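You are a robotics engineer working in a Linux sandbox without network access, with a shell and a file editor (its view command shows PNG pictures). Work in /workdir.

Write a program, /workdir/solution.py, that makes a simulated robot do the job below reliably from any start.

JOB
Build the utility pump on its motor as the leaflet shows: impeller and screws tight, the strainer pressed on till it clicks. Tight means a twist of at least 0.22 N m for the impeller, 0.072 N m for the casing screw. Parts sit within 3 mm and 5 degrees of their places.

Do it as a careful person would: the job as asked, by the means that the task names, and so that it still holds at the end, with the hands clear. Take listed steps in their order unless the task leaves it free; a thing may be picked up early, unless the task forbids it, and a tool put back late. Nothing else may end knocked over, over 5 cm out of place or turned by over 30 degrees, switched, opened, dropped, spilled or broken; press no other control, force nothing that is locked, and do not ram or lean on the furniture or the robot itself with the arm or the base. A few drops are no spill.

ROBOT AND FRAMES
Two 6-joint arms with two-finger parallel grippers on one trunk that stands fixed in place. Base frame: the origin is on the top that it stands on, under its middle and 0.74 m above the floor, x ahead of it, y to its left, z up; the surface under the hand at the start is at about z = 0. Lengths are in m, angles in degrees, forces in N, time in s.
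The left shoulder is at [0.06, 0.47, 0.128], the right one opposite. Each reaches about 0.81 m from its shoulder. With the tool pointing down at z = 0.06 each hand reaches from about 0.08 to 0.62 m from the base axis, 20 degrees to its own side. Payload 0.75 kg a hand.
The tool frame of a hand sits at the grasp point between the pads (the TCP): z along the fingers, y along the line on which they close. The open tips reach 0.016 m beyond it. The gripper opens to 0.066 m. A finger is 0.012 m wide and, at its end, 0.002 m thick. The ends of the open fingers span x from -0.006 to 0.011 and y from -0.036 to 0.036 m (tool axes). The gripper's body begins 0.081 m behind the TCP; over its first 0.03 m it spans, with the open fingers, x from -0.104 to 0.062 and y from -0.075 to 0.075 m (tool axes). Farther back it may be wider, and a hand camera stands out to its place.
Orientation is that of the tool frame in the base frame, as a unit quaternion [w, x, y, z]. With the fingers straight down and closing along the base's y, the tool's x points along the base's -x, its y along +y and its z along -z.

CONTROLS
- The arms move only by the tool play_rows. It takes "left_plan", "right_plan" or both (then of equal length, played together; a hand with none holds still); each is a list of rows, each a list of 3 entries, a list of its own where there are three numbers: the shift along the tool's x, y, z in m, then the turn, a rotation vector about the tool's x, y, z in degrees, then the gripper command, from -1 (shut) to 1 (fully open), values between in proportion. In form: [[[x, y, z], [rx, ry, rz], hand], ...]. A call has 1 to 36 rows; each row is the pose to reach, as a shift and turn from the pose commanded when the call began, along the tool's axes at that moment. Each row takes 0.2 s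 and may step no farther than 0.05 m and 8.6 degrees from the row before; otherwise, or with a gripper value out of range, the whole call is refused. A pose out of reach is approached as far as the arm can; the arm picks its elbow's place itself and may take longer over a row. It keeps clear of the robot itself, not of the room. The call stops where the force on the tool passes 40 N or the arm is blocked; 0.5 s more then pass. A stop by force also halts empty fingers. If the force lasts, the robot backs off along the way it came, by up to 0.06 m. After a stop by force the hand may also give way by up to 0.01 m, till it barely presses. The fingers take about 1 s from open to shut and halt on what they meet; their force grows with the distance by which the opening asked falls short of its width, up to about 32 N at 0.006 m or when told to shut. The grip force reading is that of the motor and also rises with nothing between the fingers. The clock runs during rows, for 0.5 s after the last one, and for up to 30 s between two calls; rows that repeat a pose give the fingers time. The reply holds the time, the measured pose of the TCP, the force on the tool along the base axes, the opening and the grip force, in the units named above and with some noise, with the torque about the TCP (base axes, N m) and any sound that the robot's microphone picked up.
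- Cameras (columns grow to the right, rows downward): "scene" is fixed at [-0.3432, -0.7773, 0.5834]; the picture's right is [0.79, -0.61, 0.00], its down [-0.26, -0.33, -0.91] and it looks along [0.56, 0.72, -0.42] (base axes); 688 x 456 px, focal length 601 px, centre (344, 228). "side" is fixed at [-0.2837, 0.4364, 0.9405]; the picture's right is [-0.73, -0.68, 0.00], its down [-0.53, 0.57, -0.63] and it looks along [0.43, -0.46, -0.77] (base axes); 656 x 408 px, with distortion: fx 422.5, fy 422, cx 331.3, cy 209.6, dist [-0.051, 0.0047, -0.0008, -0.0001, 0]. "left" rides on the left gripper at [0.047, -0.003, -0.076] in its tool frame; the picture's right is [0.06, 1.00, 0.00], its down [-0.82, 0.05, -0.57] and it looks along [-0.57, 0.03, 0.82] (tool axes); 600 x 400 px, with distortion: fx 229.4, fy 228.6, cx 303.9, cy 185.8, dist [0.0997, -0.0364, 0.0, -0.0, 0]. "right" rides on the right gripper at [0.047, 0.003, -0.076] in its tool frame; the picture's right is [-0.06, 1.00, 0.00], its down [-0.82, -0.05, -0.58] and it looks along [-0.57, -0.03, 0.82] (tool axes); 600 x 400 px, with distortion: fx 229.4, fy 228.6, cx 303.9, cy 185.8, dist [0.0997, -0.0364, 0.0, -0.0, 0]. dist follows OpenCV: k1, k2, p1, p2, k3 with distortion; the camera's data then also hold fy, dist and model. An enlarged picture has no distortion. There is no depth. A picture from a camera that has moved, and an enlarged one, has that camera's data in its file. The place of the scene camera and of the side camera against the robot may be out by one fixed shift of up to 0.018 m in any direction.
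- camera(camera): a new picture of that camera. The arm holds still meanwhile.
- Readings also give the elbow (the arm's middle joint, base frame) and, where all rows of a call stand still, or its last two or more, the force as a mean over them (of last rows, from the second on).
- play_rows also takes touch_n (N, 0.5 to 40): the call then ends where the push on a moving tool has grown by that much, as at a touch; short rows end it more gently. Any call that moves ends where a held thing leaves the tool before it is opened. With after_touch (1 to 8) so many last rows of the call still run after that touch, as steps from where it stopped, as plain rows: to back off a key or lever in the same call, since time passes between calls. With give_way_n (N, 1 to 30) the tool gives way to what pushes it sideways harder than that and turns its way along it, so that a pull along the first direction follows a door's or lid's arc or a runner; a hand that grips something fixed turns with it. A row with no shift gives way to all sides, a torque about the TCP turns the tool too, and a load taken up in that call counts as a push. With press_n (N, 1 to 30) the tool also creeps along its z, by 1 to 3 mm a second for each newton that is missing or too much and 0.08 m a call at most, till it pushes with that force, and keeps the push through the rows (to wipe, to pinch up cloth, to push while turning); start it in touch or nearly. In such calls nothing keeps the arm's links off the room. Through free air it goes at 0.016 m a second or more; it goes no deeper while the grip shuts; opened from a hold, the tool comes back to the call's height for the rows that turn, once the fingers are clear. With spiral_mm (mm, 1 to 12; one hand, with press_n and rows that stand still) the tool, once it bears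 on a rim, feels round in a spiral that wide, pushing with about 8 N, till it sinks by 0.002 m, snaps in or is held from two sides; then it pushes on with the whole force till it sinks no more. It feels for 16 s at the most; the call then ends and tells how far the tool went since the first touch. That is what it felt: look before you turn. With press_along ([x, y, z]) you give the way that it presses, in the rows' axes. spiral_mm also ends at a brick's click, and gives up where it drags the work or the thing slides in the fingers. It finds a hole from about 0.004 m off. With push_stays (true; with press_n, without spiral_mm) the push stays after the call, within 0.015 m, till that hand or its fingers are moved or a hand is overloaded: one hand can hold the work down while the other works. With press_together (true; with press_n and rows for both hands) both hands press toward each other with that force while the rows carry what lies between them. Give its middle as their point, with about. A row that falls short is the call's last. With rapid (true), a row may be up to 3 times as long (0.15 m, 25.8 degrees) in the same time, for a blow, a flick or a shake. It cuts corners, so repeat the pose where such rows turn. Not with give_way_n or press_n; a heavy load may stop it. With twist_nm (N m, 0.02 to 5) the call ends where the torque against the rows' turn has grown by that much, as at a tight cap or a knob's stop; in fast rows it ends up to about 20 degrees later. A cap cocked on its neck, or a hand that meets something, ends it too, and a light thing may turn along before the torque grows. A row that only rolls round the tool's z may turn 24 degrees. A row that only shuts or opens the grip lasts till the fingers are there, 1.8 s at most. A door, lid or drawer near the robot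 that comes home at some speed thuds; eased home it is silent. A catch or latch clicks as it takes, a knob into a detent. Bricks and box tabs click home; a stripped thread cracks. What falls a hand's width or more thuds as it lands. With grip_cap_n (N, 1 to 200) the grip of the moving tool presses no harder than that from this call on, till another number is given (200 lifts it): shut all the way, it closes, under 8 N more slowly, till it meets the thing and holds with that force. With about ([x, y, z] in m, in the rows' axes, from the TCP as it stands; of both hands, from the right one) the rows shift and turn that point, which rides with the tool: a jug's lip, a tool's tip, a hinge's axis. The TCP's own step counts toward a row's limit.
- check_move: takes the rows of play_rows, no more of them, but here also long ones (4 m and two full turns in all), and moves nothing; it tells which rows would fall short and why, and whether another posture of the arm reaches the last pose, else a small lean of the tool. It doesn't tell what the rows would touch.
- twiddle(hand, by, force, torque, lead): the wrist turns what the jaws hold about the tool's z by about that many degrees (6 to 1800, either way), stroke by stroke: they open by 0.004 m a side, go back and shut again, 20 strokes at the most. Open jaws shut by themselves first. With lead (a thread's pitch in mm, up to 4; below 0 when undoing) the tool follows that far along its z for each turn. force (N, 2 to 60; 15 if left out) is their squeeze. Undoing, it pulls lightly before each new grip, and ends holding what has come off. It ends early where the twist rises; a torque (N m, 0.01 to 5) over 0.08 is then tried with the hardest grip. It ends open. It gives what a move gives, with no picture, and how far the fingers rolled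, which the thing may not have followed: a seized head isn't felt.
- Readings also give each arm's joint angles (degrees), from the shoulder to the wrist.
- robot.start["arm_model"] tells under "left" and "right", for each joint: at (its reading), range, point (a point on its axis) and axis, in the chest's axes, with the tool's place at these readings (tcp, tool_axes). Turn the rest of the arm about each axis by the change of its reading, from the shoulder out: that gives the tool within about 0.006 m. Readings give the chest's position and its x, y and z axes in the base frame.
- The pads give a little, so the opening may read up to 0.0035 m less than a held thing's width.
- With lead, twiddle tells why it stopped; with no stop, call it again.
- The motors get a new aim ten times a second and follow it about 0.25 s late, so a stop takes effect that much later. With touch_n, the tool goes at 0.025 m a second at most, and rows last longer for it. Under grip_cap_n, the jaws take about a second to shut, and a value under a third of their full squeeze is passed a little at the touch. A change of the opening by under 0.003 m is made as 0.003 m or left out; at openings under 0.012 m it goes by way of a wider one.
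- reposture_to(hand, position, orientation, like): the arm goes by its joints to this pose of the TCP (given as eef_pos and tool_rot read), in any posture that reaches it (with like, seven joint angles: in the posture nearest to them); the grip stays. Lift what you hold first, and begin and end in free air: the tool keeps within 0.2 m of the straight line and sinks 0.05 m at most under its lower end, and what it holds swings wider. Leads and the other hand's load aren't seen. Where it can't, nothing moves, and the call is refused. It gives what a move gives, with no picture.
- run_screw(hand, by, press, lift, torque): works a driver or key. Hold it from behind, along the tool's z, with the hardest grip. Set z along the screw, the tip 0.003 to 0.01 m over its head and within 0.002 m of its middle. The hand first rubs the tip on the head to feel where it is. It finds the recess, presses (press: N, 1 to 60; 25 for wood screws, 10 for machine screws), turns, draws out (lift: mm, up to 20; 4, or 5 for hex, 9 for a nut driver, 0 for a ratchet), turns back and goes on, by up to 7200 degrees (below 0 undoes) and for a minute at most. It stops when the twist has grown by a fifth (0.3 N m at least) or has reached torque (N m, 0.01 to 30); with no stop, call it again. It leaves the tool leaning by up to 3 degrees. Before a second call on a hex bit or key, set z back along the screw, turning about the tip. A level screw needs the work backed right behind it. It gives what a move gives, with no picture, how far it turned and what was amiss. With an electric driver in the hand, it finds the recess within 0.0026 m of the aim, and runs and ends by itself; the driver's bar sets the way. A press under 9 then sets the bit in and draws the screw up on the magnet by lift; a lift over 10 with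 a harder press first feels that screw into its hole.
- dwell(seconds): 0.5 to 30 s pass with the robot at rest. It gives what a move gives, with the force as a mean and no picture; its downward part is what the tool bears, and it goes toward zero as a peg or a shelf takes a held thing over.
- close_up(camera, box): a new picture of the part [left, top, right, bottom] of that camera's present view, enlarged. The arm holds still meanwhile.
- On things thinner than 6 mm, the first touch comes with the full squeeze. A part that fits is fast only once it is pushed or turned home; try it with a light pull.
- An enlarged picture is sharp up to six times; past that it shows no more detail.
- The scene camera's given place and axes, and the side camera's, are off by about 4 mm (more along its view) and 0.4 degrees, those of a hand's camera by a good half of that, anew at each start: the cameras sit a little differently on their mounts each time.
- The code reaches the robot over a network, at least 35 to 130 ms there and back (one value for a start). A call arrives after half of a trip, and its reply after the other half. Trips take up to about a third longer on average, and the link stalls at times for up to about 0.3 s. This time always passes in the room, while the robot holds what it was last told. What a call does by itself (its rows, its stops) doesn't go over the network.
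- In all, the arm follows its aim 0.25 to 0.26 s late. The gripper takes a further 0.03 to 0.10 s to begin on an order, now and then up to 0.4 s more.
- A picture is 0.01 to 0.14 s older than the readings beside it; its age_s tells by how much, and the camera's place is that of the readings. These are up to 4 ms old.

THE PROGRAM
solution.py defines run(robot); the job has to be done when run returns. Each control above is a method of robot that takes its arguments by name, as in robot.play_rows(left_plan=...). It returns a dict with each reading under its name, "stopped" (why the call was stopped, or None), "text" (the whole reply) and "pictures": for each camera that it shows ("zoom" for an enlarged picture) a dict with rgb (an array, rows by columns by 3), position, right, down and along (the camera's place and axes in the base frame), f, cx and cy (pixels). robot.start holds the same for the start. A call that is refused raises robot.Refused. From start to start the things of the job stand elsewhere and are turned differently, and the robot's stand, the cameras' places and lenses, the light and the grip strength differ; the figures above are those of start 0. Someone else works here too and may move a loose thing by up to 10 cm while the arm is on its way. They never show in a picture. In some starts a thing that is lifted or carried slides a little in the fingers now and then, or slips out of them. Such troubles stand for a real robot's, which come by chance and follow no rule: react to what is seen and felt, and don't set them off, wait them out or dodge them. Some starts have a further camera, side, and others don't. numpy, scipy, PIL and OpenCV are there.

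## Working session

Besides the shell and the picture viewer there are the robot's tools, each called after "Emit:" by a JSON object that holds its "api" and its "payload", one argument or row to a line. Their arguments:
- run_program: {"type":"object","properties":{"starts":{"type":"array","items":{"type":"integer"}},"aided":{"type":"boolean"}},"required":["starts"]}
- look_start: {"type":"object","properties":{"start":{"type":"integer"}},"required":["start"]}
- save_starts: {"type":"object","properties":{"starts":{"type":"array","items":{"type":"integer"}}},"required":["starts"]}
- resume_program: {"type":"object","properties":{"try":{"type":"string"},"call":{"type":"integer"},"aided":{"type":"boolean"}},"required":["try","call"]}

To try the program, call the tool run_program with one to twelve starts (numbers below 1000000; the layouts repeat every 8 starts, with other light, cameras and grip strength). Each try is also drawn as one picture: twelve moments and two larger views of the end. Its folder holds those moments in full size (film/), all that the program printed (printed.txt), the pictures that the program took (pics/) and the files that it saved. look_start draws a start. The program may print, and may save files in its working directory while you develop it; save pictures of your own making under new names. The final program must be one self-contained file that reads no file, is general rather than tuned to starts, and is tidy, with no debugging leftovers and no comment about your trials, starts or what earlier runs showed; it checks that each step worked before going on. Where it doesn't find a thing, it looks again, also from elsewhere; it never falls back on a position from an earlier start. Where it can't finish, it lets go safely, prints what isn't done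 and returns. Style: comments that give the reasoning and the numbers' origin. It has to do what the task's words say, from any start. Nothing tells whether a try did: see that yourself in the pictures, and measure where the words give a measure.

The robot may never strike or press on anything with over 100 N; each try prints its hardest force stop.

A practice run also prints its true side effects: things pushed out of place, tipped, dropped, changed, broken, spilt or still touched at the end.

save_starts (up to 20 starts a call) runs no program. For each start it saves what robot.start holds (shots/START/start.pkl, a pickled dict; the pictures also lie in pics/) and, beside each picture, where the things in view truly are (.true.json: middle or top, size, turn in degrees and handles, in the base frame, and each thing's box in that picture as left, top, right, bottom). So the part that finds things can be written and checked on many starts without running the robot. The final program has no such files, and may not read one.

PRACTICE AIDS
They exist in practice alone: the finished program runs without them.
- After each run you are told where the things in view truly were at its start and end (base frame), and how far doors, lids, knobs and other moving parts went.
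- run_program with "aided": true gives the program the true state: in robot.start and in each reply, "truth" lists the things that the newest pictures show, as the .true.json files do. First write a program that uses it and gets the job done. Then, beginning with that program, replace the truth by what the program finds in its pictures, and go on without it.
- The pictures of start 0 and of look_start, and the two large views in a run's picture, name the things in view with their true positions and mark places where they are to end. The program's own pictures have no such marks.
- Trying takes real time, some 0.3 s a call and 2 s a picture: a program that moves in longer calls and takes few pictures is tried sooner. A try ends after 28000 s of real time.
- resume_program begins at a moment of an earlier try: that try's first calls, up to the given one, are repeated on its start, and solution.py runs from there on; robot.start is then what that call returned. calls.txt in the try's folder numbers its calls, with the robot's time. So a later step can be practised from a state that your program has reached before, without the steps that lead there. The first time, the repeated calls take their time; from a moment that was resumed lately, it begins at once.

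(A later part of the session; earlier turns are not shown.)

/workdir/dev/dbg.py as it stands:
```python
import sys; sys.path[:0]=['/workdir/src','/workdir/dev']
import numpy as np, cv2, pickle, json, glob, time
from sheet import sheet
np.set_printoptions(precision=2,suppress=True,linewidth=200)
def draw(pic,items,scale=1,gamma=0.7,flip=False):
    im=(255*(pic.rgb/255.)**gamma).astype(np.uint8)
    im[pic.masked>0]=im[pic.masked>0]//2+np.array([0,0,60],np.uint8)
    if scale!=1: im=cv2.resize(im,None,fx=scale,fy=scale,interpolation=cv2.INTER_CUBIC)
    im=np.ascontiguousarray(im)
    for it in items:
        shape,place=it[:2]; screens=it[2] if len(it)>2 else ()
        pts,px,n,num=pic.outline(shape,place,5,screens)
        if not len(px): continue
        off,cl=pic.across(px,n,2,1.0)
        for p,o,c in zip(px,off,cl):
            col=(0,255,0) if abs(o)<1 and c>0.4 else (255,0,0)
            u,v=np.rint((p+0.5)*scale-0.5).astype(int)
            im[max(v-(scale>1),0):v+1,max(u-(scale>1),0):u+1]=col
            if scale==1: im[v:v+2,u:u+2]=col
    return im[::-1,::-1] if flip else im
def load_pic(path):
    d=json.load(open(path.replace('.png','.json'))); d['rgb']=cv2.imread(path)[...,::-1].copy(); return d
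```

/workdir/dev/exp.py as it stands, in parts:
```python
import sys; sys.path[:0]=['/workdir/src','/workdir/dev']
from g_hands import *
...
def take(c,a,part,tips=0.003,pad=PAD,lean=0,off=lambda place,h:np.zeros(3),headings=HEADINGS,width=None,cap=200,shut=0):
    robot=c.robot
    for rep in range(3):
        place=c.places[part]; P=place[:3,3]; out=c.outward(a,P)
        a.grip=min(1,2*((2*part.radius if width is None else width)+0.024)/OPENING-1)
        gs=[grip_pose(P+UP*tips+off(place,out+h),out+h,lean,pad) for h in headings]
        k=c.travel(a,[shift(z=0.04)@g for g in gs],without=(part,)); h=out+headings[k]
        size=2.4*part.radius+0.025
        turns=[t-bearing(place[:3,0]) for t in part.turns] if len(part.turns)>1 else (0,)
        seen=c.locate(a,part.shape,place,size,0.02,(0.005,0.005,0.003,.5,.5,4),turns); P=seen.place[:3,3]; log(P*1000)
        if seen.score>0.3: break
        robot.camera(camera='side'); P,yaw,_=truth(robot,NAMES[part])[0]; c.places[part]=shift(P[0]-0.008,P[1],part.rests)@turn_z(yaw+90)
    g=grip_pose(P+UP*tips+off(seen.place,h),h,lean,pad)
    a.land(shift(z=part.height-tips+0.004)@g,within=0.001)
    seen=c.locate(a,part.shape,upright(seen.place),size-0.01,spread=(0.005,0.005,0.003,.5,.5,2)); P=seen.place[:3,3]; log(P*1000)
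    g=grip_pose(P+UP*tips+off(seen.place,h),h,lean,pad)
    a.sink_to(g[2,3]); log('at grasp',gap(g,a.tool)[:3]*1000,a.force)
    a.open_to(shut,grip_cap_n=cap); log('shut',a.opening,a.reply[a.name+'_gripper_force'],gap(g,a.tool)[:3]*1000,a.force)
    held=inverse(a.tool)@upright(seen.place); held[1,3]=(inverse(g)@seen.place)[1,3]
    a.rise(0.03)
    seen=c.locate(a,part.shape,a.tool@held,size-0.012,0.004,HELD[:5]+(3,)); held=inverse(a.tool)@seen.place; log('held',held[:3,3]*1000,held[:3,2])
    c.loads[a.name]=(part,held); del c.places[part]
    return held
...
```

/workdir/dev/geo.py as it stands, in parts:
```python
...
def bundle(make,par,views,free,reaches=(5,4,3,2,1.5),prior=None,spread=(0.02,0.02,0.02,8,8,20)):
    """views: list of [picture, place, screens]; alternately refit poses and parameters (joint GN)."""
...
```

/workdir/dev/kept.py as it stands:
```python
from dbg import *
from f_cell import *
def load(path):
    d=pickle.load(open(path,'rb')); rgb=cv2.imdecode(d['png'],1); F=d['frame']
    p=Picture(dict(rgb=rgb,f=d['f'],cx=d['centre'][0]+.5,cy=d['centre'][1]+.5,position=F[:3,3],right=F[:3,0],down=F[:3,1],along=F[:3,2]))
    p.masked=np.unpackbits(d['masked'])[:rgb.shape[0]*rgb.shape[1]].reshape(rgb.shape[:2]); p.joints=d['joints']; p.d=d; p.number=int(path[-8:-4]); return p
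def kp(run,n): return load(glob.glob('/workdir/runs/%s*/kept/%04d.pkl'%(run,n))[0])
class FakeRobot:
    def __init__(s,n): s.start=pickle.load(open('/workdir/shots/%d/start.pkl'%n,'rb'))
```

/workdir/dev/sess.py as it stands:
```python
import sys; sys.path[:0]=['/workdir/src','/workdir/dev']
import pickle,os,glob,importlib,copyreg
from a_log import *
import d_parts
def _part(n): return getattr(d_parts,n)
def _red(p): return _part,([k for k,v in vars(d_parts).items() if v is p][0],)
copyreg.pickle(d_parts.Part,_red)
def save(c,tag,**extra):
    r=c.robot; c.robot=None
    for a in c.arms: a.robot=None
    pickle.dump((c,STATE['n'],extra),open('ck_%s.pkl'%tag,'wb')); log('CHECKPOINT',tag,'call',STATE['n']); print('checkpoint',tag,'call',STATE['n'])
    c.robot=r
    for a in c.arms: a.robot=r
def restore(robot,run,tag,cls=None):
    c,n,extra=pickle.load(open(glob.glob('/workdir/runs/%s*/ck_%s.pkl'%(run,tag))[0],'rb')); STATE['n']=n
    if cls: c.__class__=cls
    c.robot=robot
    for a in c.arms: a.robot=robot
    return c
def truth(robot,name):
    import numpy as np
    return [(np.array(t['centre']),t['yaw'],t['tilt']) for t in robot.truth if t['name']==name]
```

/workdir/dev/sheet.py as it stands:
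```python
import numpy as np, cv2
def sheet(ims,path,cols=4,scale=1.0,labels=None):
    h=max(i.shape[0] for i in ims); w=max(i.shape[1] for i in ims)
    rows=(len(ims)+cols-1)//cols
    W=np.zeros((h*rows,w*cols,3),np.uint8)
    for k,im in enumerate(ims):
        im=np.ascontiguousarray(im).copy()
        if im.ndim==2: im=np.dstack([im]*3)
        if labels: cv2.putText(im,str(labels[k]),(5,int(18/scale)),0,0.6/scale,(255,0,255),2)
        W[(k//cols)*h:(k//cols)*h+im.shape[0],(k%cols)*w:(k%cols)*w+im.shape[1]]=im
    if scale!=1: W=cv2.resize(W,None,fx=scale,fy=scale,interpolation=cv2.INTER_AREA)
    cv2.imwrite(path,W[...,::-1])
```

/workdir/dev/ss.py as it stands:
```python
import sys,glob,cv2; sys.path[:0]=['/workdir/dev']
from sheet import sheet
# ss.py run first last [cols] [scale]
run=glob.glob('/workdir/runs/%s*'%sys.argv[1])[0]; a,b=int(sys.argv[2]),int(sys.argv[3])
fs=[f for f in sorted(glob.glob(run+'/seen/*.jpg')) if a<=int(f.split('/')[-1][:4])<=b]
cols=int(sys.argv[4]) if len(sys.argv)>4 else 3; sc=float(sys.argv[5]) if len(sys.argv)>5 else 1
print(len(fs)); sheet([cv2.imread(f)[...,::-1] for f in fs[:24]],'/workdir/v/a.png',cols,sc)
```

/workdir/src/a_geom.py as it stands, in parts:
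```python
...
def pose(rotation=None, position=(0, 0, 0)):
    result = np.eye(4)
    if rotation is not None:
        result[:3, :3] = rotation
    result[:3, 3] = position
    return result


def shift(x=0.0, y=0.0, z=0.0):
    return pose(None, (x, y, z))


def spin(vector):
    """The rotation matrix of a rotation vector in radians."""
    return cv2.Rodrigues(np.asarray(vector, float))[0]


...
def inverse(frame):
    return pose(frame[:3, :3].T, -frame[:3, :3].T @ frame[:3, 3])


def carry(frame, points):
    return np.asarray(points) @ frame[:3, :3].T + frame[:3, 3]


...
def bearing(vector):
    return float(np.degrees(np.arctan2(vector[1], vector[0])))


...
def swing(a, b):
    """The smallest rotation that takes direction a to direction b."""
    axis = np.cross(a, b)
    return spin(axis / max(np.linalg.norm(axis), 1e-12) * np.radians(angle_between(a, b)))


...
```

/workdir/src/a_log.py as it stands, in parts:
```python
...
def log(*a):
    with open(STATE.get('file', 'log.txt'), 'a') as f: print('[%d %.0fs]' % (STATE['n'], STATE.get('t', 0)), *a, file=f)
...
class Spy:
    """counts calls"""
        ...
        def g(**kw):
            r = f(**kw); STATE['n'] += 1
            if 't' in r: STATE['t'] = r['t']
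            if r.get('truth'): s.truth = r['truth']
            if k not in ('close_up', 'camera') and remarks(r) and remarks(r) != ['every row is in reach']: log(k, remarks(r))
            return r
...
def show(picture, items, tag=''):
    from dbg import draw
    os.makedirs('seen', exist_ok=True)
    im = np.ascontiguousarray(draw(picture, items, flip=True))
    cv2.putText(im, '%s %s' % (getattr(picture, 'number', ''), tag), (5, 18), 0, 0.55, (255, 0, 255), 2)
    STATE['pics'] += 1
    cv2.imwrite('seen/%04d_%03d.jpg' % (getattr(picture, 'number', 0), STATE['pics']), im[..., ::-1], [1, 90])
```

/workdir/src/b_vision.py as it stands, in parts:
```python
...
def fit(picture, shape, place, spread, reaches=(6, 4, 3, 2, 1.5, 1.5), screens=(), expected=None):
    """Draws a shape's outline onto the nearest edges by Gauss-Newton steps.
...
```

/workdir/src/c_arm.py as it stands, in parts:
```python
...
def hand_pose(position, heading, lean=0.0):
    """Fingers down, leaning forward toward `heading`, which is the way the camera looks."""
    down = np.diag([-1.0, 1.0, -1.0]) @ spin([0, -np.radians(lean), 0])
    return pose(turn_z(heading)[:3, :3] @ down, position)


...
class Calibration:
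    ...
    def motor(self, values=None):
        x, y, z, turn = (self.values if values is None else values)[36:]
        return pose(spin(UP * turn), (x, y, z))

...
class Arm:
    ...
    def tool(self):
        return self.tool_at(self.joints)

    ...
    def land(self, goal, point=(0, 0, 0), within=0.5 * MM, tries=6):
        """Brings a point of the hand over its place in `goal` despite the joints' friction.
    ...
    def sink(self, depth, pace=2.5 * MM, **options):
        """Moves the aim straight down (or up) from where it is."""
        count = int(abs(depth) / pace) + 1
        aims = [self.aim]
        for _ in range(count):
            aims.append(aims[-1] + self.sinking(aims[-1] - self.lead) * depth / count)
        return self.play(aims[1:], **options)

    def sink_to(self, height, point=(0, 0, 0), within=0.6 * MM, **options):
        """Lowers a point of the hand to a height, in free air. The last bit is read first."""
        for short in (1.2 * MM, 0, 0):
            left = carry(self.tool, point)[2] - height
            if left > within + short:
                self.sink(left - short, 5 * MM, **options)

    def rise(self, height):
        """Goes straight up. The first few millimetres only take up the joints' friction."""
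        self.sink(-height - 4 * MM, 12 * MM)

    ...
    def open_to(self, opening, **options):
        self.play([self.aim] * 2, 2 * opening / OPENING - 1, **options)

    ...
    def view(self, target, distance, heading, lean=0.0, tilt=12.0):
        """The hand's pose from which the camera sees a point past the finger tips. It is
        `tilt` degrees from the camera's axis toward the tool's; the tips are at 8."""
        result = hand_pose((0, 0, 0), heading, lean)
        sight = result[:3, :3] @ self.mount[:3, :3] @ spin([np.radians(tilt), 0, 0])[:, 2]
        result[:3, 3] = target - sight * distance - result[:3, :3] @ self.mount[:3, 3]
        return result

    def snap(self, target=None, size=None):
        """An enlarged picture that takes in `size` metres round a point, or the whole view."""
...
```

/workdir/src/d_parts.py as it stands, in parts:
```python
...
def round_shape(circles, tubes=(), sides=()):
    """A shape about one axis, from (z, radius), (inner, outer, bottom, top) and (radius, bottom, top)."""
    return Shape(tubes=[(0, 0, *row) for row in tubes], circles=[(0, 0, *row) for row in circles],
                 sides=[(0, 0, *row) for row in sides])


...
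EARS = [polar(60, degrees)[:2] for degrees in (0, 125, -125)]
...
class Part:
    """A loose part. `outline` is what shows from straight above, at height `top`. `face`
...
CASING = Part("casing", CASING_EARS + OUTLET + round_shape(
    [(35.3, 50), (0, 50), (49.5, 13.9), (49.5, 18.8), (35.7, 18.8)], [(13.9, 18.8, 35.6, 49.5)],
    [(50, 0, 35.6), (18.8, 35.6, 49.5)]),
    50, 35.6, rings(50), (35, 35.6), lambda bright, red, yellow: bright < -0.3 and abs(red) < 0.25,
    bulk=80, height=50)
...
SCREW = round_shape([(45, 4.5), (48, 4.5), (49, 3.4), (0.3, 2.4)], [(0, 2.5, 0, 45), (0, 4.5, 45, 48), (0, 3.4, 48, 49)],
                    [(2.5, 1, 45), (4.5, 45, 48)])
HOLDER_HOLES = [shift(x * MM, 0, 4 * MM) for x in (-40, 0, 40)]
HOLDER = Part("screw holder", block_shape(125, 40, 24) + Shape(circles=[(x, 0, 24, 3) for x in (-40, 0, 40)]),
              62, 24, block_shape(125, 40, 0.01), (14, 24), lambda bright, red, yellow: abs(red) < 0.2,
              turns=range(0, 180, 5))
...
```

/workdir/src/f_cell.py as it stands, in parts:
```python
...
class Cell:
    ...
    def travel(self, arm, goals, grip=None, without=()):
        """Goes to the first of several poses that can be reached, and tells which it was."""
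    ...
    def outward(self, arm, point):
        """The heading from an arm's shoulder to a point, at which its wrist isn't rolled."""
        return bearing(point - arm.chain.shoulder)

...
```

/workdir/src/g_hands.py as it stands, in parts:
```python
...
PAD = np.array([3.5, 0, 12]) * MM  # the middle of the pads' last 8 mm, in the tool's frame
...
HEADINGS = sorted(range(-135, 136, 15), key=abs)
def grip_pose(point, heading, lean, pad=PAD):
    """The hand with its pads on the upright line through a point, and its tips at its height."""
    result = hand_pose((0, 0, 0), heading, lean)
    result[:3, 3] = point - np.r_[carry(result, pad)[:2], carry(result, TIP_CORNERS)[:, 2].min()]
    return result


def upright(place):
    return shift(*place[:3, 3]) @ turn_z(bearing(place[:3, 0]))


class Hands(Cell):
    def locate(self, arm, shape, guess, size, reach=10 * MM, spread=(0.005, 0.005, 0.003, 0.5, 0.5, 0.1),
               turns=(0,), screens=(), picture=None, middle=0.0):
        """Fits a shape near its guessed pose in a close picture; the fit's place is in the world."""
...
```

View /workdir/v/a.png

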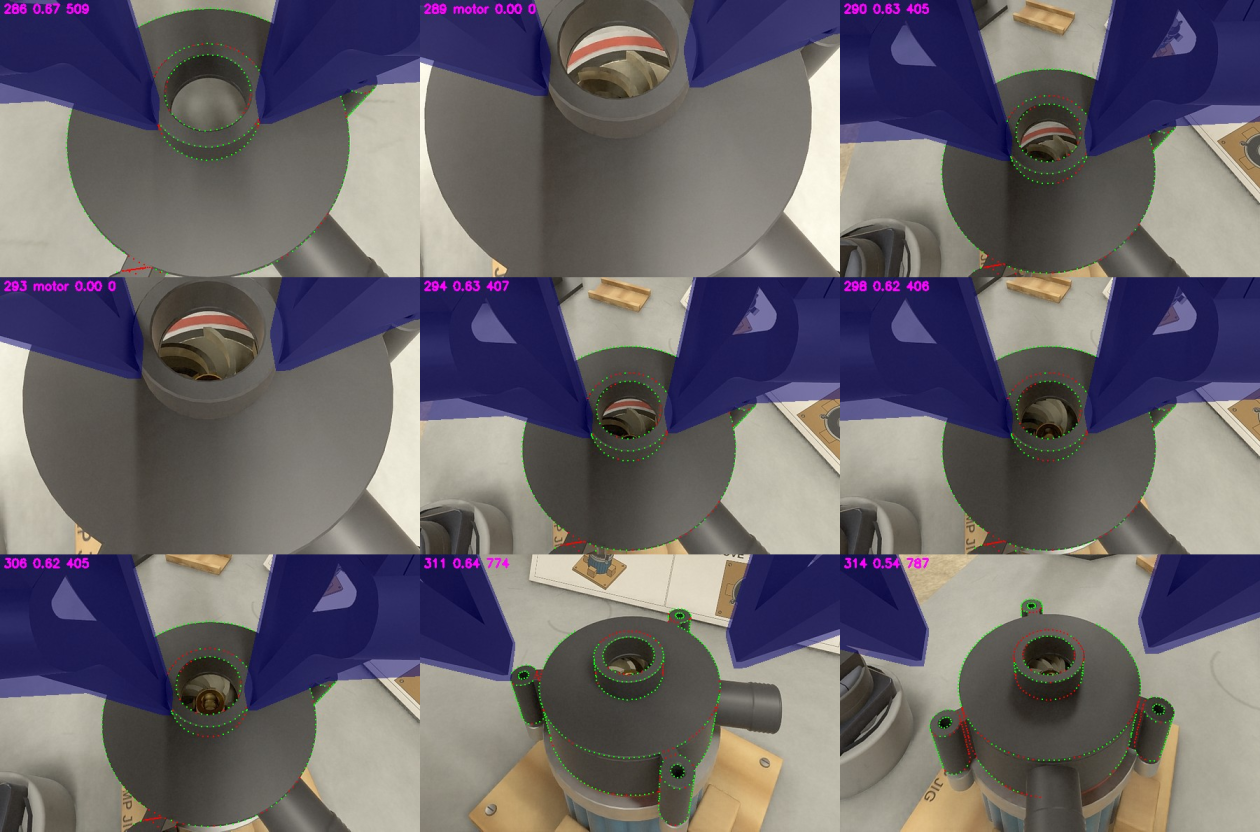

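```bash
cd /workdir
python3 - <<'E'
import sys; sys.path[:0]=['dev','src']
import json,glob
for f in glob.glob('shots/15/pics/*.true.json')[:4]:
    d=json.load(open(f))
    T=d if isinstance(d,list) else d.get('things',d)
    for t in T:
        if 'screw' in t['name'] or 'strainer' in t['name']: print({k:v for k,v in t.items() if k!='box'})
    print()
import x1,pickle
from sheet import sheet
cl,cr,D=pickle.load(open('runs/005_start7/D.pkl','rb')) if len(pickle.load(open('runs/005_start7/D.pkl','rb')))==3 else (None,None,pickle.load(open('runs/005_start7/D.pkl','rb')))
print(type(D[44]), D[44].keys() if isinstance(D[44],dict) else len(D[44]))
E
```

```text
{'name': 'casing screw', 'centre': [0.017, -0.115, 0.029], 'size': [0.009, 0.009, 0.049], 'yaw': -76.0, 'tilt': 0, 'foot_top_z': [0.004, 0.053]}
{'name': 'casing screw', 'centre': [0.037, -0.193, 0.029], 'size': [0.009, 0.009, 0.049], 'yaw': -76.0, 'tilt': 0, 'foot_top_z': [0.004, 0.053]}
{'name': 'inlet strainer', 'centre': [0.228, -0.396, 0.012], 'size': [0.052, 0.052, 0.024], 'yaw': -61.0, 'tilt': 0, 'foot_top_z': [0.0, 0.024]}
{'name': 'stubby screwdriver', 'centre': [0.05, -0.284, 0.054], 'size': [0.095, 0.036, 0.033], 'yaw': 83.0, 'tilt': 83, 'foot_top_z': [0.005, 0.104], 'handles': [[0.05, -0.287, 0.08]]}

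{'name': 'casing screw', 'centre': [0.017, -0.115, 0.029], 'size': [0.009, 0.009, 0.049], 'yaw': -76.0, 'tilt': 0, 'foot_top_z': [0.004, 0.053]}
{'name': 'casing screw', 'centre': [0.037, -0.193, 0.029], 'size': [0.009, 0.009, 0.049], 'yaw': -76.0, 'tilt': 0, 'foot_top_z': [0.004, 0.053]}
{'name': 'inlet strainer', 'centre': [0.228, -0.396, 0.012], 'size': [0.052, 0.052, 0.024], 'yaw': -61.0, 'tilt': 0, 'foot_top_z': [0.0, 0.024]}
{'name': 'stubby screwdriver', 'centre': [0.05, -0.284, 0.054], 'size': [0.095, 0.036, 0.033], 'yaw': 83.0, 'tilt': 83, 'foot_top_z': [0.005, 0.104], 'handles': [[0.05, -0.287, 0.08]]}

{'name': 'casing screw', 'centre': [0.017, -0.115, 0.029], 'size': [0.009, 0.009, 0.049], 'yaw': -76.0, 'tilt': 0, 'foot_top_z': [0.004, 0.053]}
{'name': 'casing screw', 'centre': [0.037, -0.193, 0.029], 'size': [0.009, 0.009, 0.049], 'yaw': -76.0, 'tilt': 0, 'foot_top_z': [0.004, 0.053]}
{'name': 'inlet strainer', 'centre': [0.228, -0.396, 0.012], 'size': [0.052, 0.052, 0.024], 'yaw': -61.0, 'tilt': 0, 'foot_top_z': [0.0, 0.024]}
{'name': 'stubby screwdriver', 'centre': [0.05, -0.284, 0.054], 'size': [0.095, 0.036, 0.033], 'yaw': 83.0, 'tilt': 83, 'foot_top_z': [0.005, 0.104], 'handles': [[0.05, -0.287, 0.08]]}

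{'name': 'casing screw', 'centre': [0.017, -0.115, 0.029], 'size': [0.009, 0.009, 0.049], 'yaw': -76.0, 'tilt': 0, 'foot_top_z': [0.004, 0.053]}
{'name': 'casing screw', 'centre': [0.037, -0.193, 0.029], 'size': [0.009, 0.009, 0.049], 'yaw': -76.0, 'tilt': 0, 'foot_top_z': [0.004, 0.053]}
{'name': 'inlet strainer', 'centre': [0.228, -0.396, 0.012], 'size': [0.052, 0.052, 0.024], 'yaw': -61.0, 'tilt': 0, 'foot_top_z': [0.0, 0.024]}
{'name': 'stubby screwdriver', 'centre': [0.05, -0.284, 0.054], 'size': [0.095, 0.036, 0.033], 'yaw': 83.0, 'tilt': 83, 'foot_top_z': [0.005, 0.104], 'handles': [[0.05, -0.287, 0.08]]}

<class 'dict'> dict_keys(['tag', 'hand', 'wide', 'zoom', 'read'])
```

```bash
cd /workdir && python3 - <<'E'
import sys; sys.path[:0]=['dev','src']
import x1,pickle,numpy as np
from sheet import sheet
X=pickle.load(open('runs/005_start7/D.pkl','rb')); D=X[2] if len(X)==3 else X
ims=[(255*(D[i]['zoom']['rgb']/255.)**0.75).astype(np.uint8)[::-1,::-1] for i in (41,42,43,44,45,46,47,48,49)]
sheet(ims,'v/a.png',3,0.85)
E
ls start0/pics; ls v | head -50
```

```text
000_left.json
000_left.png
000_right.json
000_right.png
000_scene.json
000_scene.png
000_side.json
000_side.png
a.png
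scene8.png
side8.png
z0.png
z1.png
```

View /workdir/v/a.png

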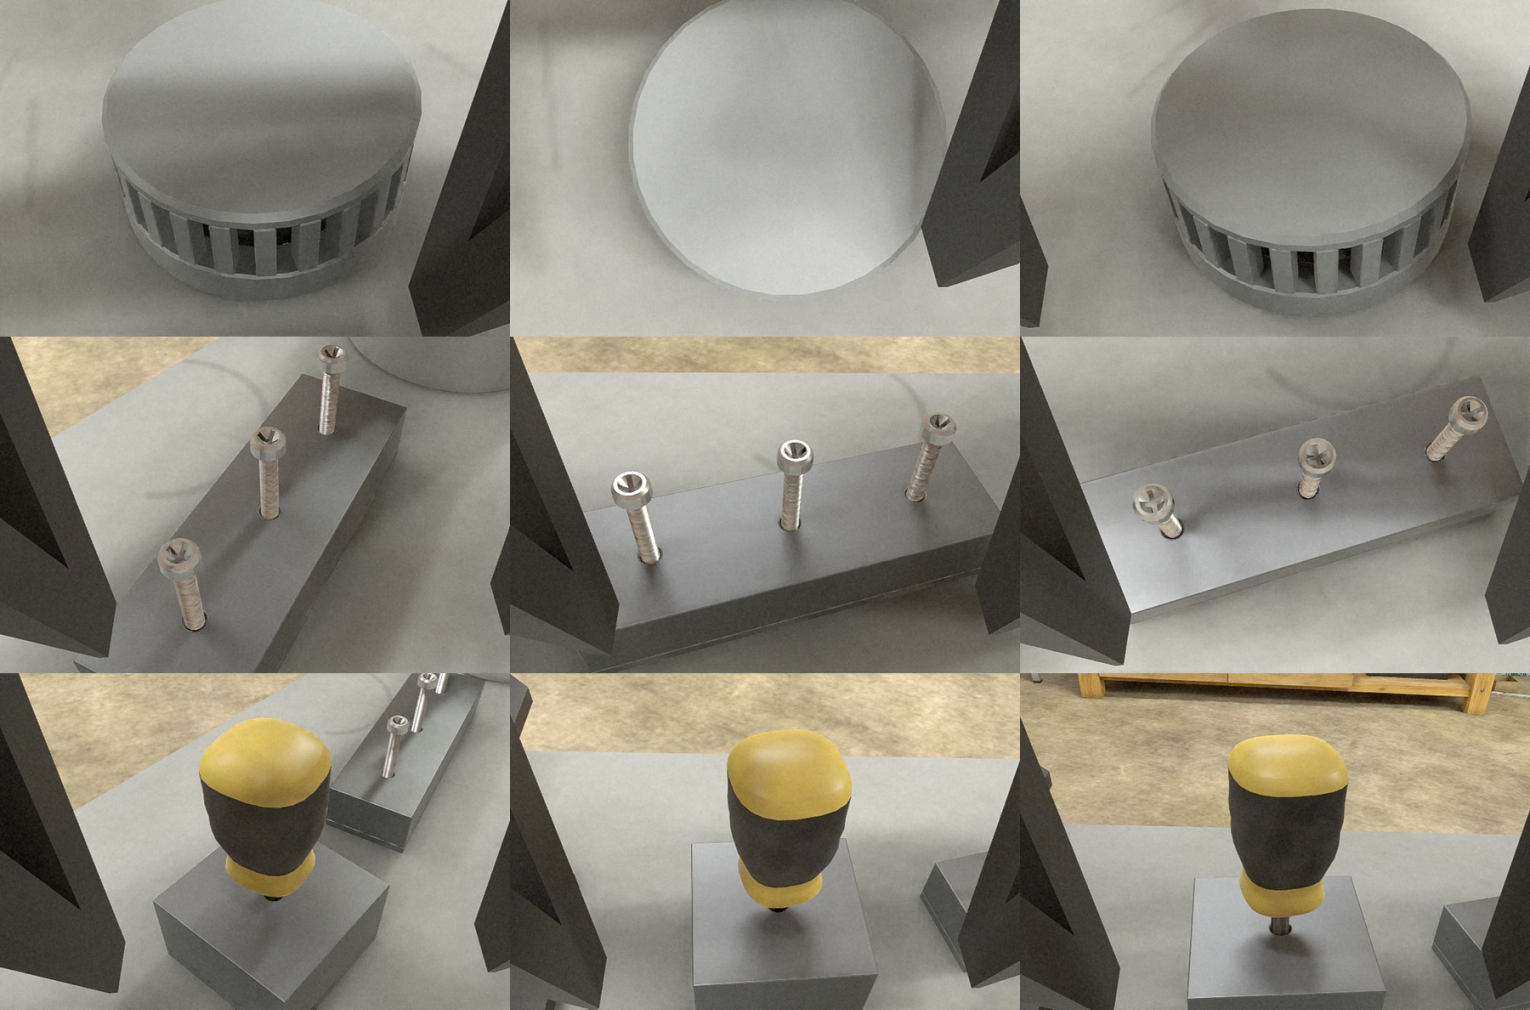

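```bash
cd /workdir && cat > solution.py <<'E'
import sys; sys.path[:0]=['/workdir/src','/workdir/dev']
from exp import *
def run(robot):
    robot=Spy(robot); c=restore(robot,'026','casing'); L,R=c.arms; a=R; I=np.eye(4)
    M=c.motor[:3,3]; log({p.name:(v[:3,3]*1000,bearing(v[:3,0])) for p,v in c.places.items()})
    # casing pose from two views
    H=c.places[HOLDER]; out=c.outward(a,H[:3,3])
    c.travel(a,[a.view(H[:3,3]+UP*0.03,0.2,out+d,0,17) for d in (0,30,-30)],grip=1)
    seen=c.locate(a,HOLDER.shape,H,0.13,0.02,(0.005,0.005,0.002,.5,.5,4),range(-20,21,5),middle=0.03); H=upright(seen.place); c.places[HOLDER]=H
    S=[]
    for hole in HOLDER_HOLES:
        s=c.locate(a,SCREW,H@hole,0.06,0.004,(0.001,0.001,0.001,2,2,.1),screens=[(HOLDER.shape,H)],middle=0.035); S.append(s.place)
    k=np.argmin([np.linalg.norm(s[:3,3]-a.chain.shoulder) for s in S]); s=S[k]
    head=carry(s,(0,0,0.0465)); out=c.outward(a,head); a.grip=2*0.024/OPENING-1
    hs=[out+h for h in HEADINGS]
    j=c.travel(a,[shift(z=0.025)@grip_pose(head-UP*0.006,h,0) for h in hs],without=(HOLDER,)); h=hs[j]
    s=c.locate(a,SCREW,s,0.05,0.004,(0.001,0.001,0.001,2,2,.1),screens=[(HOLDER.shape,H)],middle=0.035).place
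    head=carry(s,(0,0,0.0465)); g=grip_pose(head-UP*0.006,h,0)
    a.land(shift(z=0.013)@g,PAD,0.0006)
    s=c.locate(a,SCREW,s,0.04,0.004,(0.001,0.001,0.001,2,2,.1),screens=[(HOLDER.shape,H)],middle=0.035).place
    head=carry(s,(0,0,0.0465)); g=grip_pose(head-UP*0.006,h,0)
    a.sink_to(g[2,3]); log('at grasp',gap(g,a.tool)[:3]*1000,a.force)
    a.open_to(0,grip_cap_n=200); log('shut',a.opening,a.reply[a.name+'_gripper_force'],gap(g,a.tool)[:3]*1000,a.force)
    s=c.locate(a,SCREW,s,0.04,0.004,(0.001,0.001,0.001,2,2,.1),screens=[(HOLDER.shape,H)],middle=0.035).place
    held=inverse(a.tool)@s
    def rep(tag): log(tag,'tip',held[:3,3]*1000,'head',carry(held,(0,0,0.0465))*1000,np.degrees(held[:2,2]))
    rep('in holder')
    a.sink(-0.034,0.004); log('lifted',gap(g,a.tool)[:3]*1000,a.force)
    for i in range(2):
        s=c.locate(a,SCREW,a.tool@held,0.04,0.004,(0.002,0.002,0.002,4,4,.1),middle=0.025).place; held=inverse(a.tool)@s; rep('held')
    a.rise(0.03)
    save(c,'screw',held=held)
    ears=[carry(c.motor,(*np.array(e)*MM,0.0388)) for e in EARS]; log('ears',np.array(ears)*1000)
    k=np.argmin([np.linalg.norm(e-a.chain.shoulder) for e in ears]); E=ears[k]; h=c.outward(a,E)
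    def above(z):
        T=hand_pose((0,0,0),h,0); T[:3,:3]=swing((T@held)[:3,2],UP)@T[:3,:3]; T[:3,3]=E+UP*z-carry(T,held[:3,3]); return T
    c.loads[a.name]=(Part('screw',SCREW,4.5,49,None,(1,1),None),held)
    c.travel(a,[above(0.03)]); 
    a.land(above(0.015),held[:3,3],0.001)
    seen=c.locate(a,CASING.shape,c.motor@shift(z=0.0036),0.17,0.004,(0.002,0.002,0.002,.3,.3,1),middle=0.035,screens=[(SCREW,a.tool@held)])
    p=a.snap(E+UP*0.006,0.03); show(p,[(CASING.shape,inverse(p.frame)@seen.place),(SCREW,inverse(p.frame)@a.tool@held)])
    s=c.locate(a,SCREW,a.tool@held,0.04,0.004,(0.002,0.002,0.002,4,4,.1),middle=0.025).place; held=inverse(a.tool)@s; rep('held')
    save(c,'screwover',held=held,E=E,h=h)
E
sed -i 's/return c$/c.extra=extra\n    return c/' dev/sess.py && tail -9 dev/sess.py
```

```text
    c,n,extra=pickle.load(open(glob.glob('/workdir/runs/%s*/ck_%s.pkl'%(run,tag))[0],'rb')); STATE['n']=n
    if cls: c.__class__=cls
    c.robot=robot
    for a in c.arms: a.robot=robot
    c.extra=extra
    return c
def truth(robot,name):
    import numpy as np
    return [(np.array(t['centre']),t['yaw'],t['tilt']) for t in robot.truth if t['name']==name]
```

Emit:
{"api": "resume_program", "payload": {
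  "try": "026_start15",
  "call": 314,
  "aided": true
}}

```text
start 15: the program crashed; ended at 422 s after 27 calls; force stops 0; side effects: up screw2 is still touched; picture: runs/027_start15/film.png
truly, at the start (base frame, m): seal seat middle [0.036, 0.229, 0.005], turned -107.0 degrees; shaft seal middle [-0.038, 0.166, 0.006], turned -94.0 degrees; casing gasket middle [0.231, 0.377, 0.016], turned -128.0 degrees; volute casing middle [0.281, -0.207, 0.025], turned -89.0 degrees; impeller middle [0.257, 0.225, 0.006], turned -76.0 degrees; casing screw middle [0.017, -0.115, 0.029], turned -76.0 degrees; casing screw middle [0.037, -0.193, 0.029], turned -76.0 degrees; inlet strainer middle [0.228, -0.396, 0.012], turned -61.0 degrees; leaflet middle [0.476, 0.14, 0.133], turned -79.0 degrees; gasket rest middle [0.231, 0.377, 0.007], turned -128.0 degrees; stubby screwdriver middle [0.05, -0.284, 0.054], turned 83.0 degrees; driver holder middle [0.052, -0.287, 0.018], turned -87.0 degrees
truly, at the end (base frame, m): casing gasket middle [0.176, 0.03, 0.102], turned -165.0 degrees; volute casing middle [0.184, 0.018, 0.129], turned -90.0 degrees; impeller middle [0.176, 0.03, 0.127], turned 148.0 degrees; casing screw middle [0.017, -0.115, 0.029], turned -76.0 degrees; casing screw middle [0.027, -0.154, 0.029], turned -76.0 degrees; casing screw middle [0.141, -0.019, 0.183], turned -88.0 degrees; inlet strainer middle [0.228, -0.396, 0.012], turned -61.0 degrees; gasket rest middle [0.231, 0.377, 0.007], turned -128.0 degrees; screw holder middle [0.027, -0.154, 0.012], turned -76.0 degrees; stubby screwdriver middle [0.05, -0.284, 0.054], turned 83.0 degrees; leaflet middle [0.476, 0.14, 0.133], turned -79.0 degrees; driver holder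 middle [0.052, -0.287, 0.018], turned -87.0 degrees
checkpoint screw call 334
Traceback (most recent call last):
  File "solution.py", line 43, in run
    save(c,'screwover',held=held,E=E,h=h)
    ~~~~^^^^^^^^^^^^^^^^^^^^^^^^^^^^^^^^^
  File "/workdir/dev/sess.py", line 11, in save
    pickle.dump((c,STATE['n'],extra),open('ck_%s.pkl'%tag,'wb')); log('CHECKPOINT',tag,'call',STATE['n']); print('checkpoint',tag,'call',STATE['n'])
    ~~~~~~~~~~~^^^^^^^^^^^^^^^^^^^^^^^^^^^^^^^^^^^^^^^^^^^^^^^^^
  File "/workdir/dev/sess.py", line 6, in _red
    def _red(p): return _part,([k for k,v in vars(d_parts).items() if v is p][0],)
                               ~~~~~~~~~~~~~~~~~~~~~~~~~~~~~~~~~~~~~~~~~~~~~~^^^
IndexError: list index out of range
```

```bash
cd /workdir && grep -v calibration runs/027_start15/log.txt | cut -c1-260; python3 dev/ss.py 027 315 345 4 0.62
```

```text
[314 0s] {'strainer': (array([ 228., -396.,    0.]), 29.000000000000004), 'driver': (array([  50., -284.,    0.]), 173.0), 'screw holder': (array([  27., -154.,    0.]), -76.0), 'motor': (array([170.  ,  15.68, 100.  ]), -5.355739379190828)}
[317 402s]   locate 0.63 287 [-4.06 -5.59 -2.6 ] [0.03 0.04 0.54]
[318 402s]   locate 0.64 221 [2.49 0.   4.14] [ 0.08  0.28 -0.  ]
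[319 402s]   locate 0.61 202 [2.33 0.08 4.05] [ 0.03  0.04 -0.  ]
[320 402s]   locate 0.50 138 [2.13 0.1  3.89] [ 0.03 -0.02  0.  ]
[323 404s]   locate 0.60 224 [-0.22 -0.34 -0.43] [ 0.07  0.17 -0.  ]
[324 406s]   land [2.37 0.29 7.01] 1.50 [ 0.09 -1.77  0.17  1.08 -0.36  0.43]
[325 408s]   land [-0.65 -0.12 -0.35] 0.40 [ 0.52 -0.07 -0.12  1.17 -0.33  0.41]
[326 408s]   locate 0.60 278 [ 0.27 -0.36 -0.8 ] [-0.09 -0.26  0.  ]
[328 410s] at grasp [-0.6   0.96 -0.29] [-0.1  0.4  4.2]
[329 411s] shut 0.0077 33.3 [-0.84  0.51 -0.08] [1.42 1.35 5.24]
[330 411s]   locate 0.59 187 [0.12 0.27 0.14] [ 0.71 -0.56  0.  ]
[330 411s] in holder tip [ 3.86 -0.72 56.37] head [ 3.33 -0.17  9.88] [-0.66  0.68]
[331 414s] lifted [  5.16   0.76 -25.85] [ 0.3  0.4 -5.6]
[332 414s]   locate 0.33 322 [-5.3   0.43 -1.35] [0.04 2.29 0.  ]
[332 414s] held tip [-2.13 -0.28 57.6 ] head [-0.8   0.03 11.12] [1.64 0.39]
[333 414s]   locate 0.48 300 [-0.69 -0.01 -2.63] [0.06 3.06 0.  ]
[333 414s] held tip [-2.64 -0.16 60.53] head [ 1.13 -0.19 14.18] [ 4.64 -0.04]
[334 415s] CHECKPOINT screw call 334
[334 415s] ears [[229.35  31.01 138.8 ]
 [134.75  79.8  138.8 ]
 [135.13 -18.5  138.8 ]]
[337 419s]   land [ -3.91   3.03 -12.51] 1.46 [ 0.52 -0.07 -0.12  1.17 -0.33  0.41]
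[338 421s]   land [0.18 0.3  0.26] 0.30 [ 0.01 -1.91  0.34  1.12 -0.35  0.28]
[339 421s]   locate 0.55 263 [-0.64 -0.    0.14] [ 0.18  0.04 -0.38]
[341 421s]   locate 0.53 318 [-0.89  0.15  7.99] [0.25 2.01 0.  ]
[341 421s] held tip [-2.88 -0.17 52.49] head [ 2.51 -0.26  6.31] [ 6.65 -0.11]
12
```

View /workdir/v/a.png

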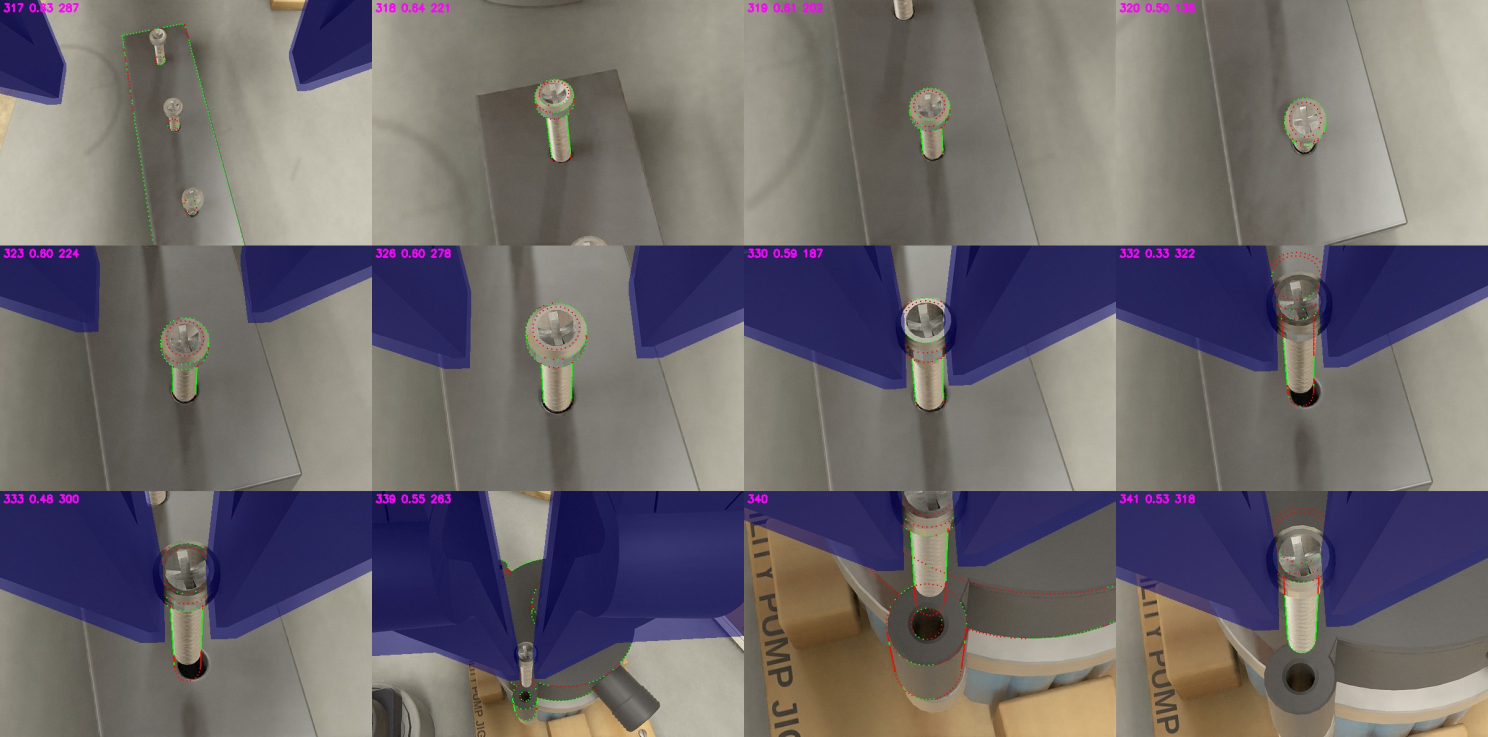

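```bash
cd /workdir && python3 - <<'E'
import sys; sys.path[:0]=['dev','src']
from kept import *
ims=[]
for n in (318,326,330,333,340,341):
    p=kp('027',n); im=(255*(p.rgb/255.)**0.8).astype(np.uint8)[::-1,::-1][:,170:430]; ims.append(cv2.resize(im,None,fx=1.9,fy=1.9,interpolation=cv2.INTER_CUBIC)); print(p.f)
sheet(ims,'v/a.png',3,0.9)
E
```

```text
1378.6
1204.1
1092.8
1205.8
1380.4
1235.8
```

View /workdir/v/a.png

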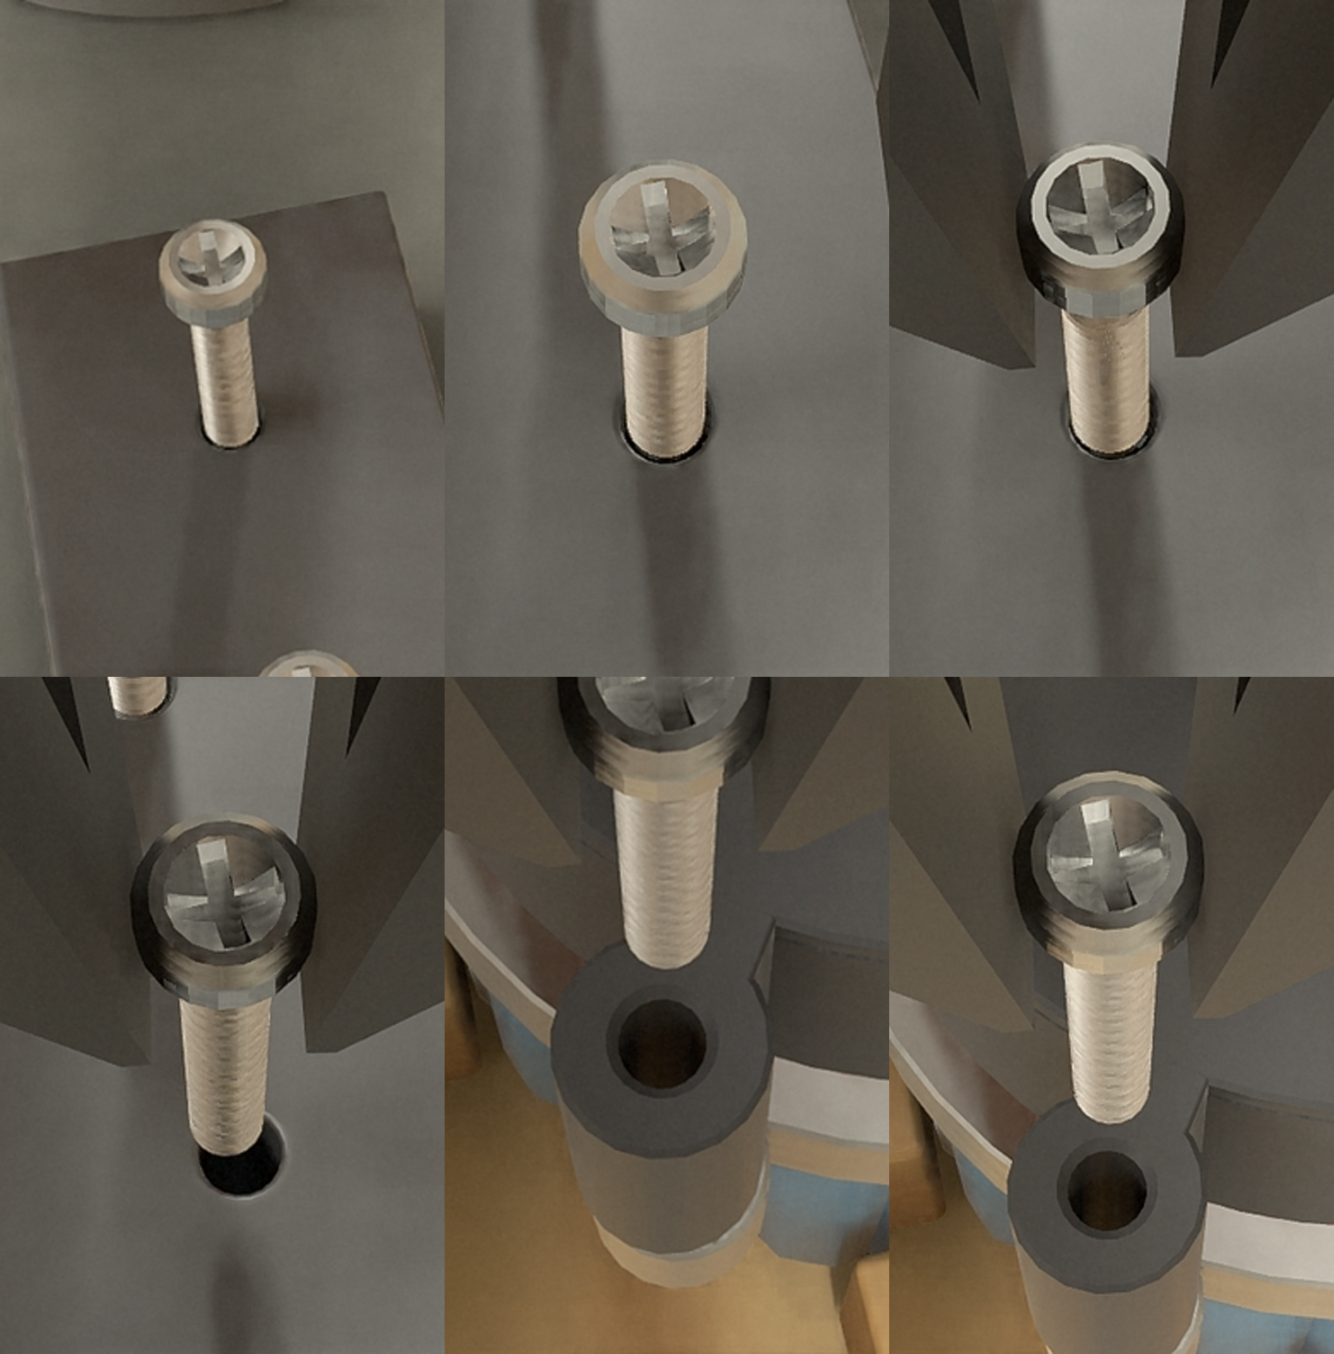

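```bash
cd /workdir && sed -n 1,45p dev/geo.py
```

```text
from dbg import *
from b_vision import *
from scipy.optimize import least_squares
def bundle(make,par,views,free,reaches=(5,4,3,2,1.5),prior=None,spread=(0.02,0.02,0.02,8,8,20)):
    """views: list of [picture, place, screens]; alternately refit poses and parameters (joint GN)."""
    par=dict(par)
    for reach in reaches:
        sh=make(par); blocks=[]
        for v in views:
            pic,place=v[0],v[1]
            eye=inverse(place)[:3,3]; sp=3*np.linalg.norm(place[:3,3])/pic.f
            pts,px,n,num=pic.outline(sh,place,3,v[2] if len(v)>2 else ())
            if len(pts)<8: blocks.append(None); continue
            off,cl=pic.across(px,n,reach,1.0)
            # derivative of each point wrt parameters: same edge number, same angle/fraction
            dP=[]
            for k in free:
                p2=dict(par); p2[k]+=0.01; s2=make(p2)
                d=np.zeros_like(pts); nc=len(sh.circles); nl=len(sh.lines)
                for e in np.unique(num):
                    m=num==e
                    if e<nc:
                        a,b=sh.circles[e],s2.circles[e]; u=(pts[m]-a[:3])/a[3]; d[m]=b[:3]-a[:3]+u*(b[3]-a[3])
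                    elif e<nc+nl:
                        a,b=sh.lines[e-nc],s2.lines[e-nc]; f=((pts[m]-a[0])@(a[1]-a[0])/np.sum((a[1]-a[0])**2))[:,None]; d[m]=(b[0]-a[0])*(1-f)+(b[1]-a[1])*f
                    else:
                        a,b=sh.sides[(e-nc-nl)//2],s2.sides[(e-nc-nl)//2]; u=(pts[m,:2]-a[:2])/a[2]; d[m,:2]=b[:2]-a[:2]+u*(b[2]-a[2])
                dP.append(d/0.01)
            here=carry(place,pts)
            push=np.c_[n,-np.sum(n*here[:,:2],1)/here[:,2]]*(pic.f/here[:,2:])@place[:3,:3]
            A=np.c_[push,np.cross(pts,push)]; B=np.stack([np.sum(push*d,1) for d in dP],1) if free else np.zeros((len(pts),0))
            blocks.append((A,B,off,cl))
        N=6*len(views)+len(free); x=np.zeros(N); F=6*len(views)
        for it in range(4):
            H=np.zeros((N,N)); g=np.zeros(N)
            H[np.arange(F),np.arange(F)]+=np.tile(1/np.r_[spread[:3],np.radians(spread[3:])]**2,len(views)); H[np.arange(F,N),np.arange(F,N)]+=1/1.0**2
            for i,b in enumerate(blocks):
                if b is None: continue
                A,B,off,cl=b; idx=np.r_[6*i:6*i+6,F:N]; J=np.c_[A,B]; r=off-J@x[idx]
                w=cl*np.maximum(0,1-(r/reach)**2)**2
                H[np.ix_(idx,idx)]+=J.T@(J*w[:,None]); g[idx]+=J.T@(w*off)
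            x=np.linalg.solve(H,g)
        for i,v in enumerate(views): v[1]=nudge(v[1],x[6*i:6*i+6])
        for j,k in enumerate(free): par[k]+=x[F+j]
    sd=np.sqrt(np.diag(np.linalg.inv(H))[F:])
```

```bash
cd /workdir && cat > dev/t19.py <<'E'
import sys; sys.path[:0]=['dev','src']
from kept import *
from geo import bundle
def make(p):
    return round_shape([(0,4.5),(p['hc'],4.5),(p['ht'],p['rt']),(p['ht'],p['rr']),(p['zt'],p['rs'])],
        [(0,p['rs'],-45,0),(0,4.5,0,p['hc']),(0,p['rt'],p['hc'],p['ht'])],[(p['rs'],-44,0),(4.5,0,p['hc'])])
par=dict(hc=2.0,ht=4.0,rt=3.5,rr=2.85,zt=-44.7,rs=2.5)
views=[]; import pickle
for n,tilt,head in ((330,0,(3.33,-0.17,11.4)),(333,7,(3.3,-0.2,11.4)),(341,7,(3.3,-0.2,11.4))):
    p=kp('027',n); p.masked[:]=0
    best=None
    for t in range(-10,11,2):
        g=inverse(p.d['mount'])@shift(*np.array(head)*MM)@pose(np.diag([1,-1,-1.]))@pose(spin([0,np.radians(t),0]))
        f=fit(p,make(par),g,(0.001,0.0005,0.001,1,2,.1),(10,7,5,3,2,1.5,1.5))
        if best is None or f.score>best.score: best=f
    h=p.d['mount']@best.place; print(n,best.score,h[:3,3]*1000,np.degrees(h[:2,2]))
    views.append([p,best.place])
r=bundle(make,par,views[1:],['hc','ht','rt','rr','rs'],spread=(0.001,0.001,0.001,2,2,.1)); print(r)
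par=r[0] if isinstance(r,tuple) else r
ims=[]
for p,pl in views:
    f=fit(p,make(par),pl,(0.001,0.0005,0.001,1,2,.1)); h=p.d['mount']@f.place; print(f.score,h[:3,3]*1000,np.degrees(h[:2,2]),carry(h,(0,0,-.045))*1000)
    ims.append(draw(p,[(make(par),f.place)],2,flip=True)[:,340:860])
sheet(ims,'v/a.png',3,0.9)
E
python3 dev/t19.py; sed -n 45,50p dev/geo.py
```

```text
330 0.5196379669964557 [ 3.76 -0.17  9.76] [1.54 0.68]
333 0.6633139396816342 [ 3.69 -0.16  9.5 ] [9.24 0.04]
341 0.671717103641464 [ 3.68 -0.16  9.56] [9.27 0.06]
hc=3.02(0.08) ht=4.20(0.07) rt=3.61(0.01) rr=2.88(0.01) rs=2.54(0.01)
{'hc': np.float64(3.0184320489589895), 'ht': np.float64(4.200780048316055), 'rt': np.float64(3.6118160824263654), 'rr': np.float64(2.878103224114827), 'zt': -44.7, 'rs': np.float64(2.541224333118366)}
0.5777113483314494 [ 3.14 -0.19 11.29] [0.49 0.69] [ 2.76 -0.73 56.28]
0.7624736462411087 [ 2.89 -0.17 11.25] [9.11 0.05] [-4.27 -0.21 55.68]
0.782956385610343 [ 2.92 -0.17 11.22] [9.16 0.07] [-4.27 -0.22 55.64]
    sd=np.sqrt(np.diag(np.linalg.inv(H))[F:])
    print(' '.join(f'{k}={par[k]:.2f}({s:.2f})' for k,s in zip(free,sd)))
    return par
def dark_mask(pic):
    m=(cv2.blur(pic.rgb,(5,5)).max(2)<48).astype(np.uint8)
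    n,lab,st,_=cv2.connectedComponentsWithStats(m)
```

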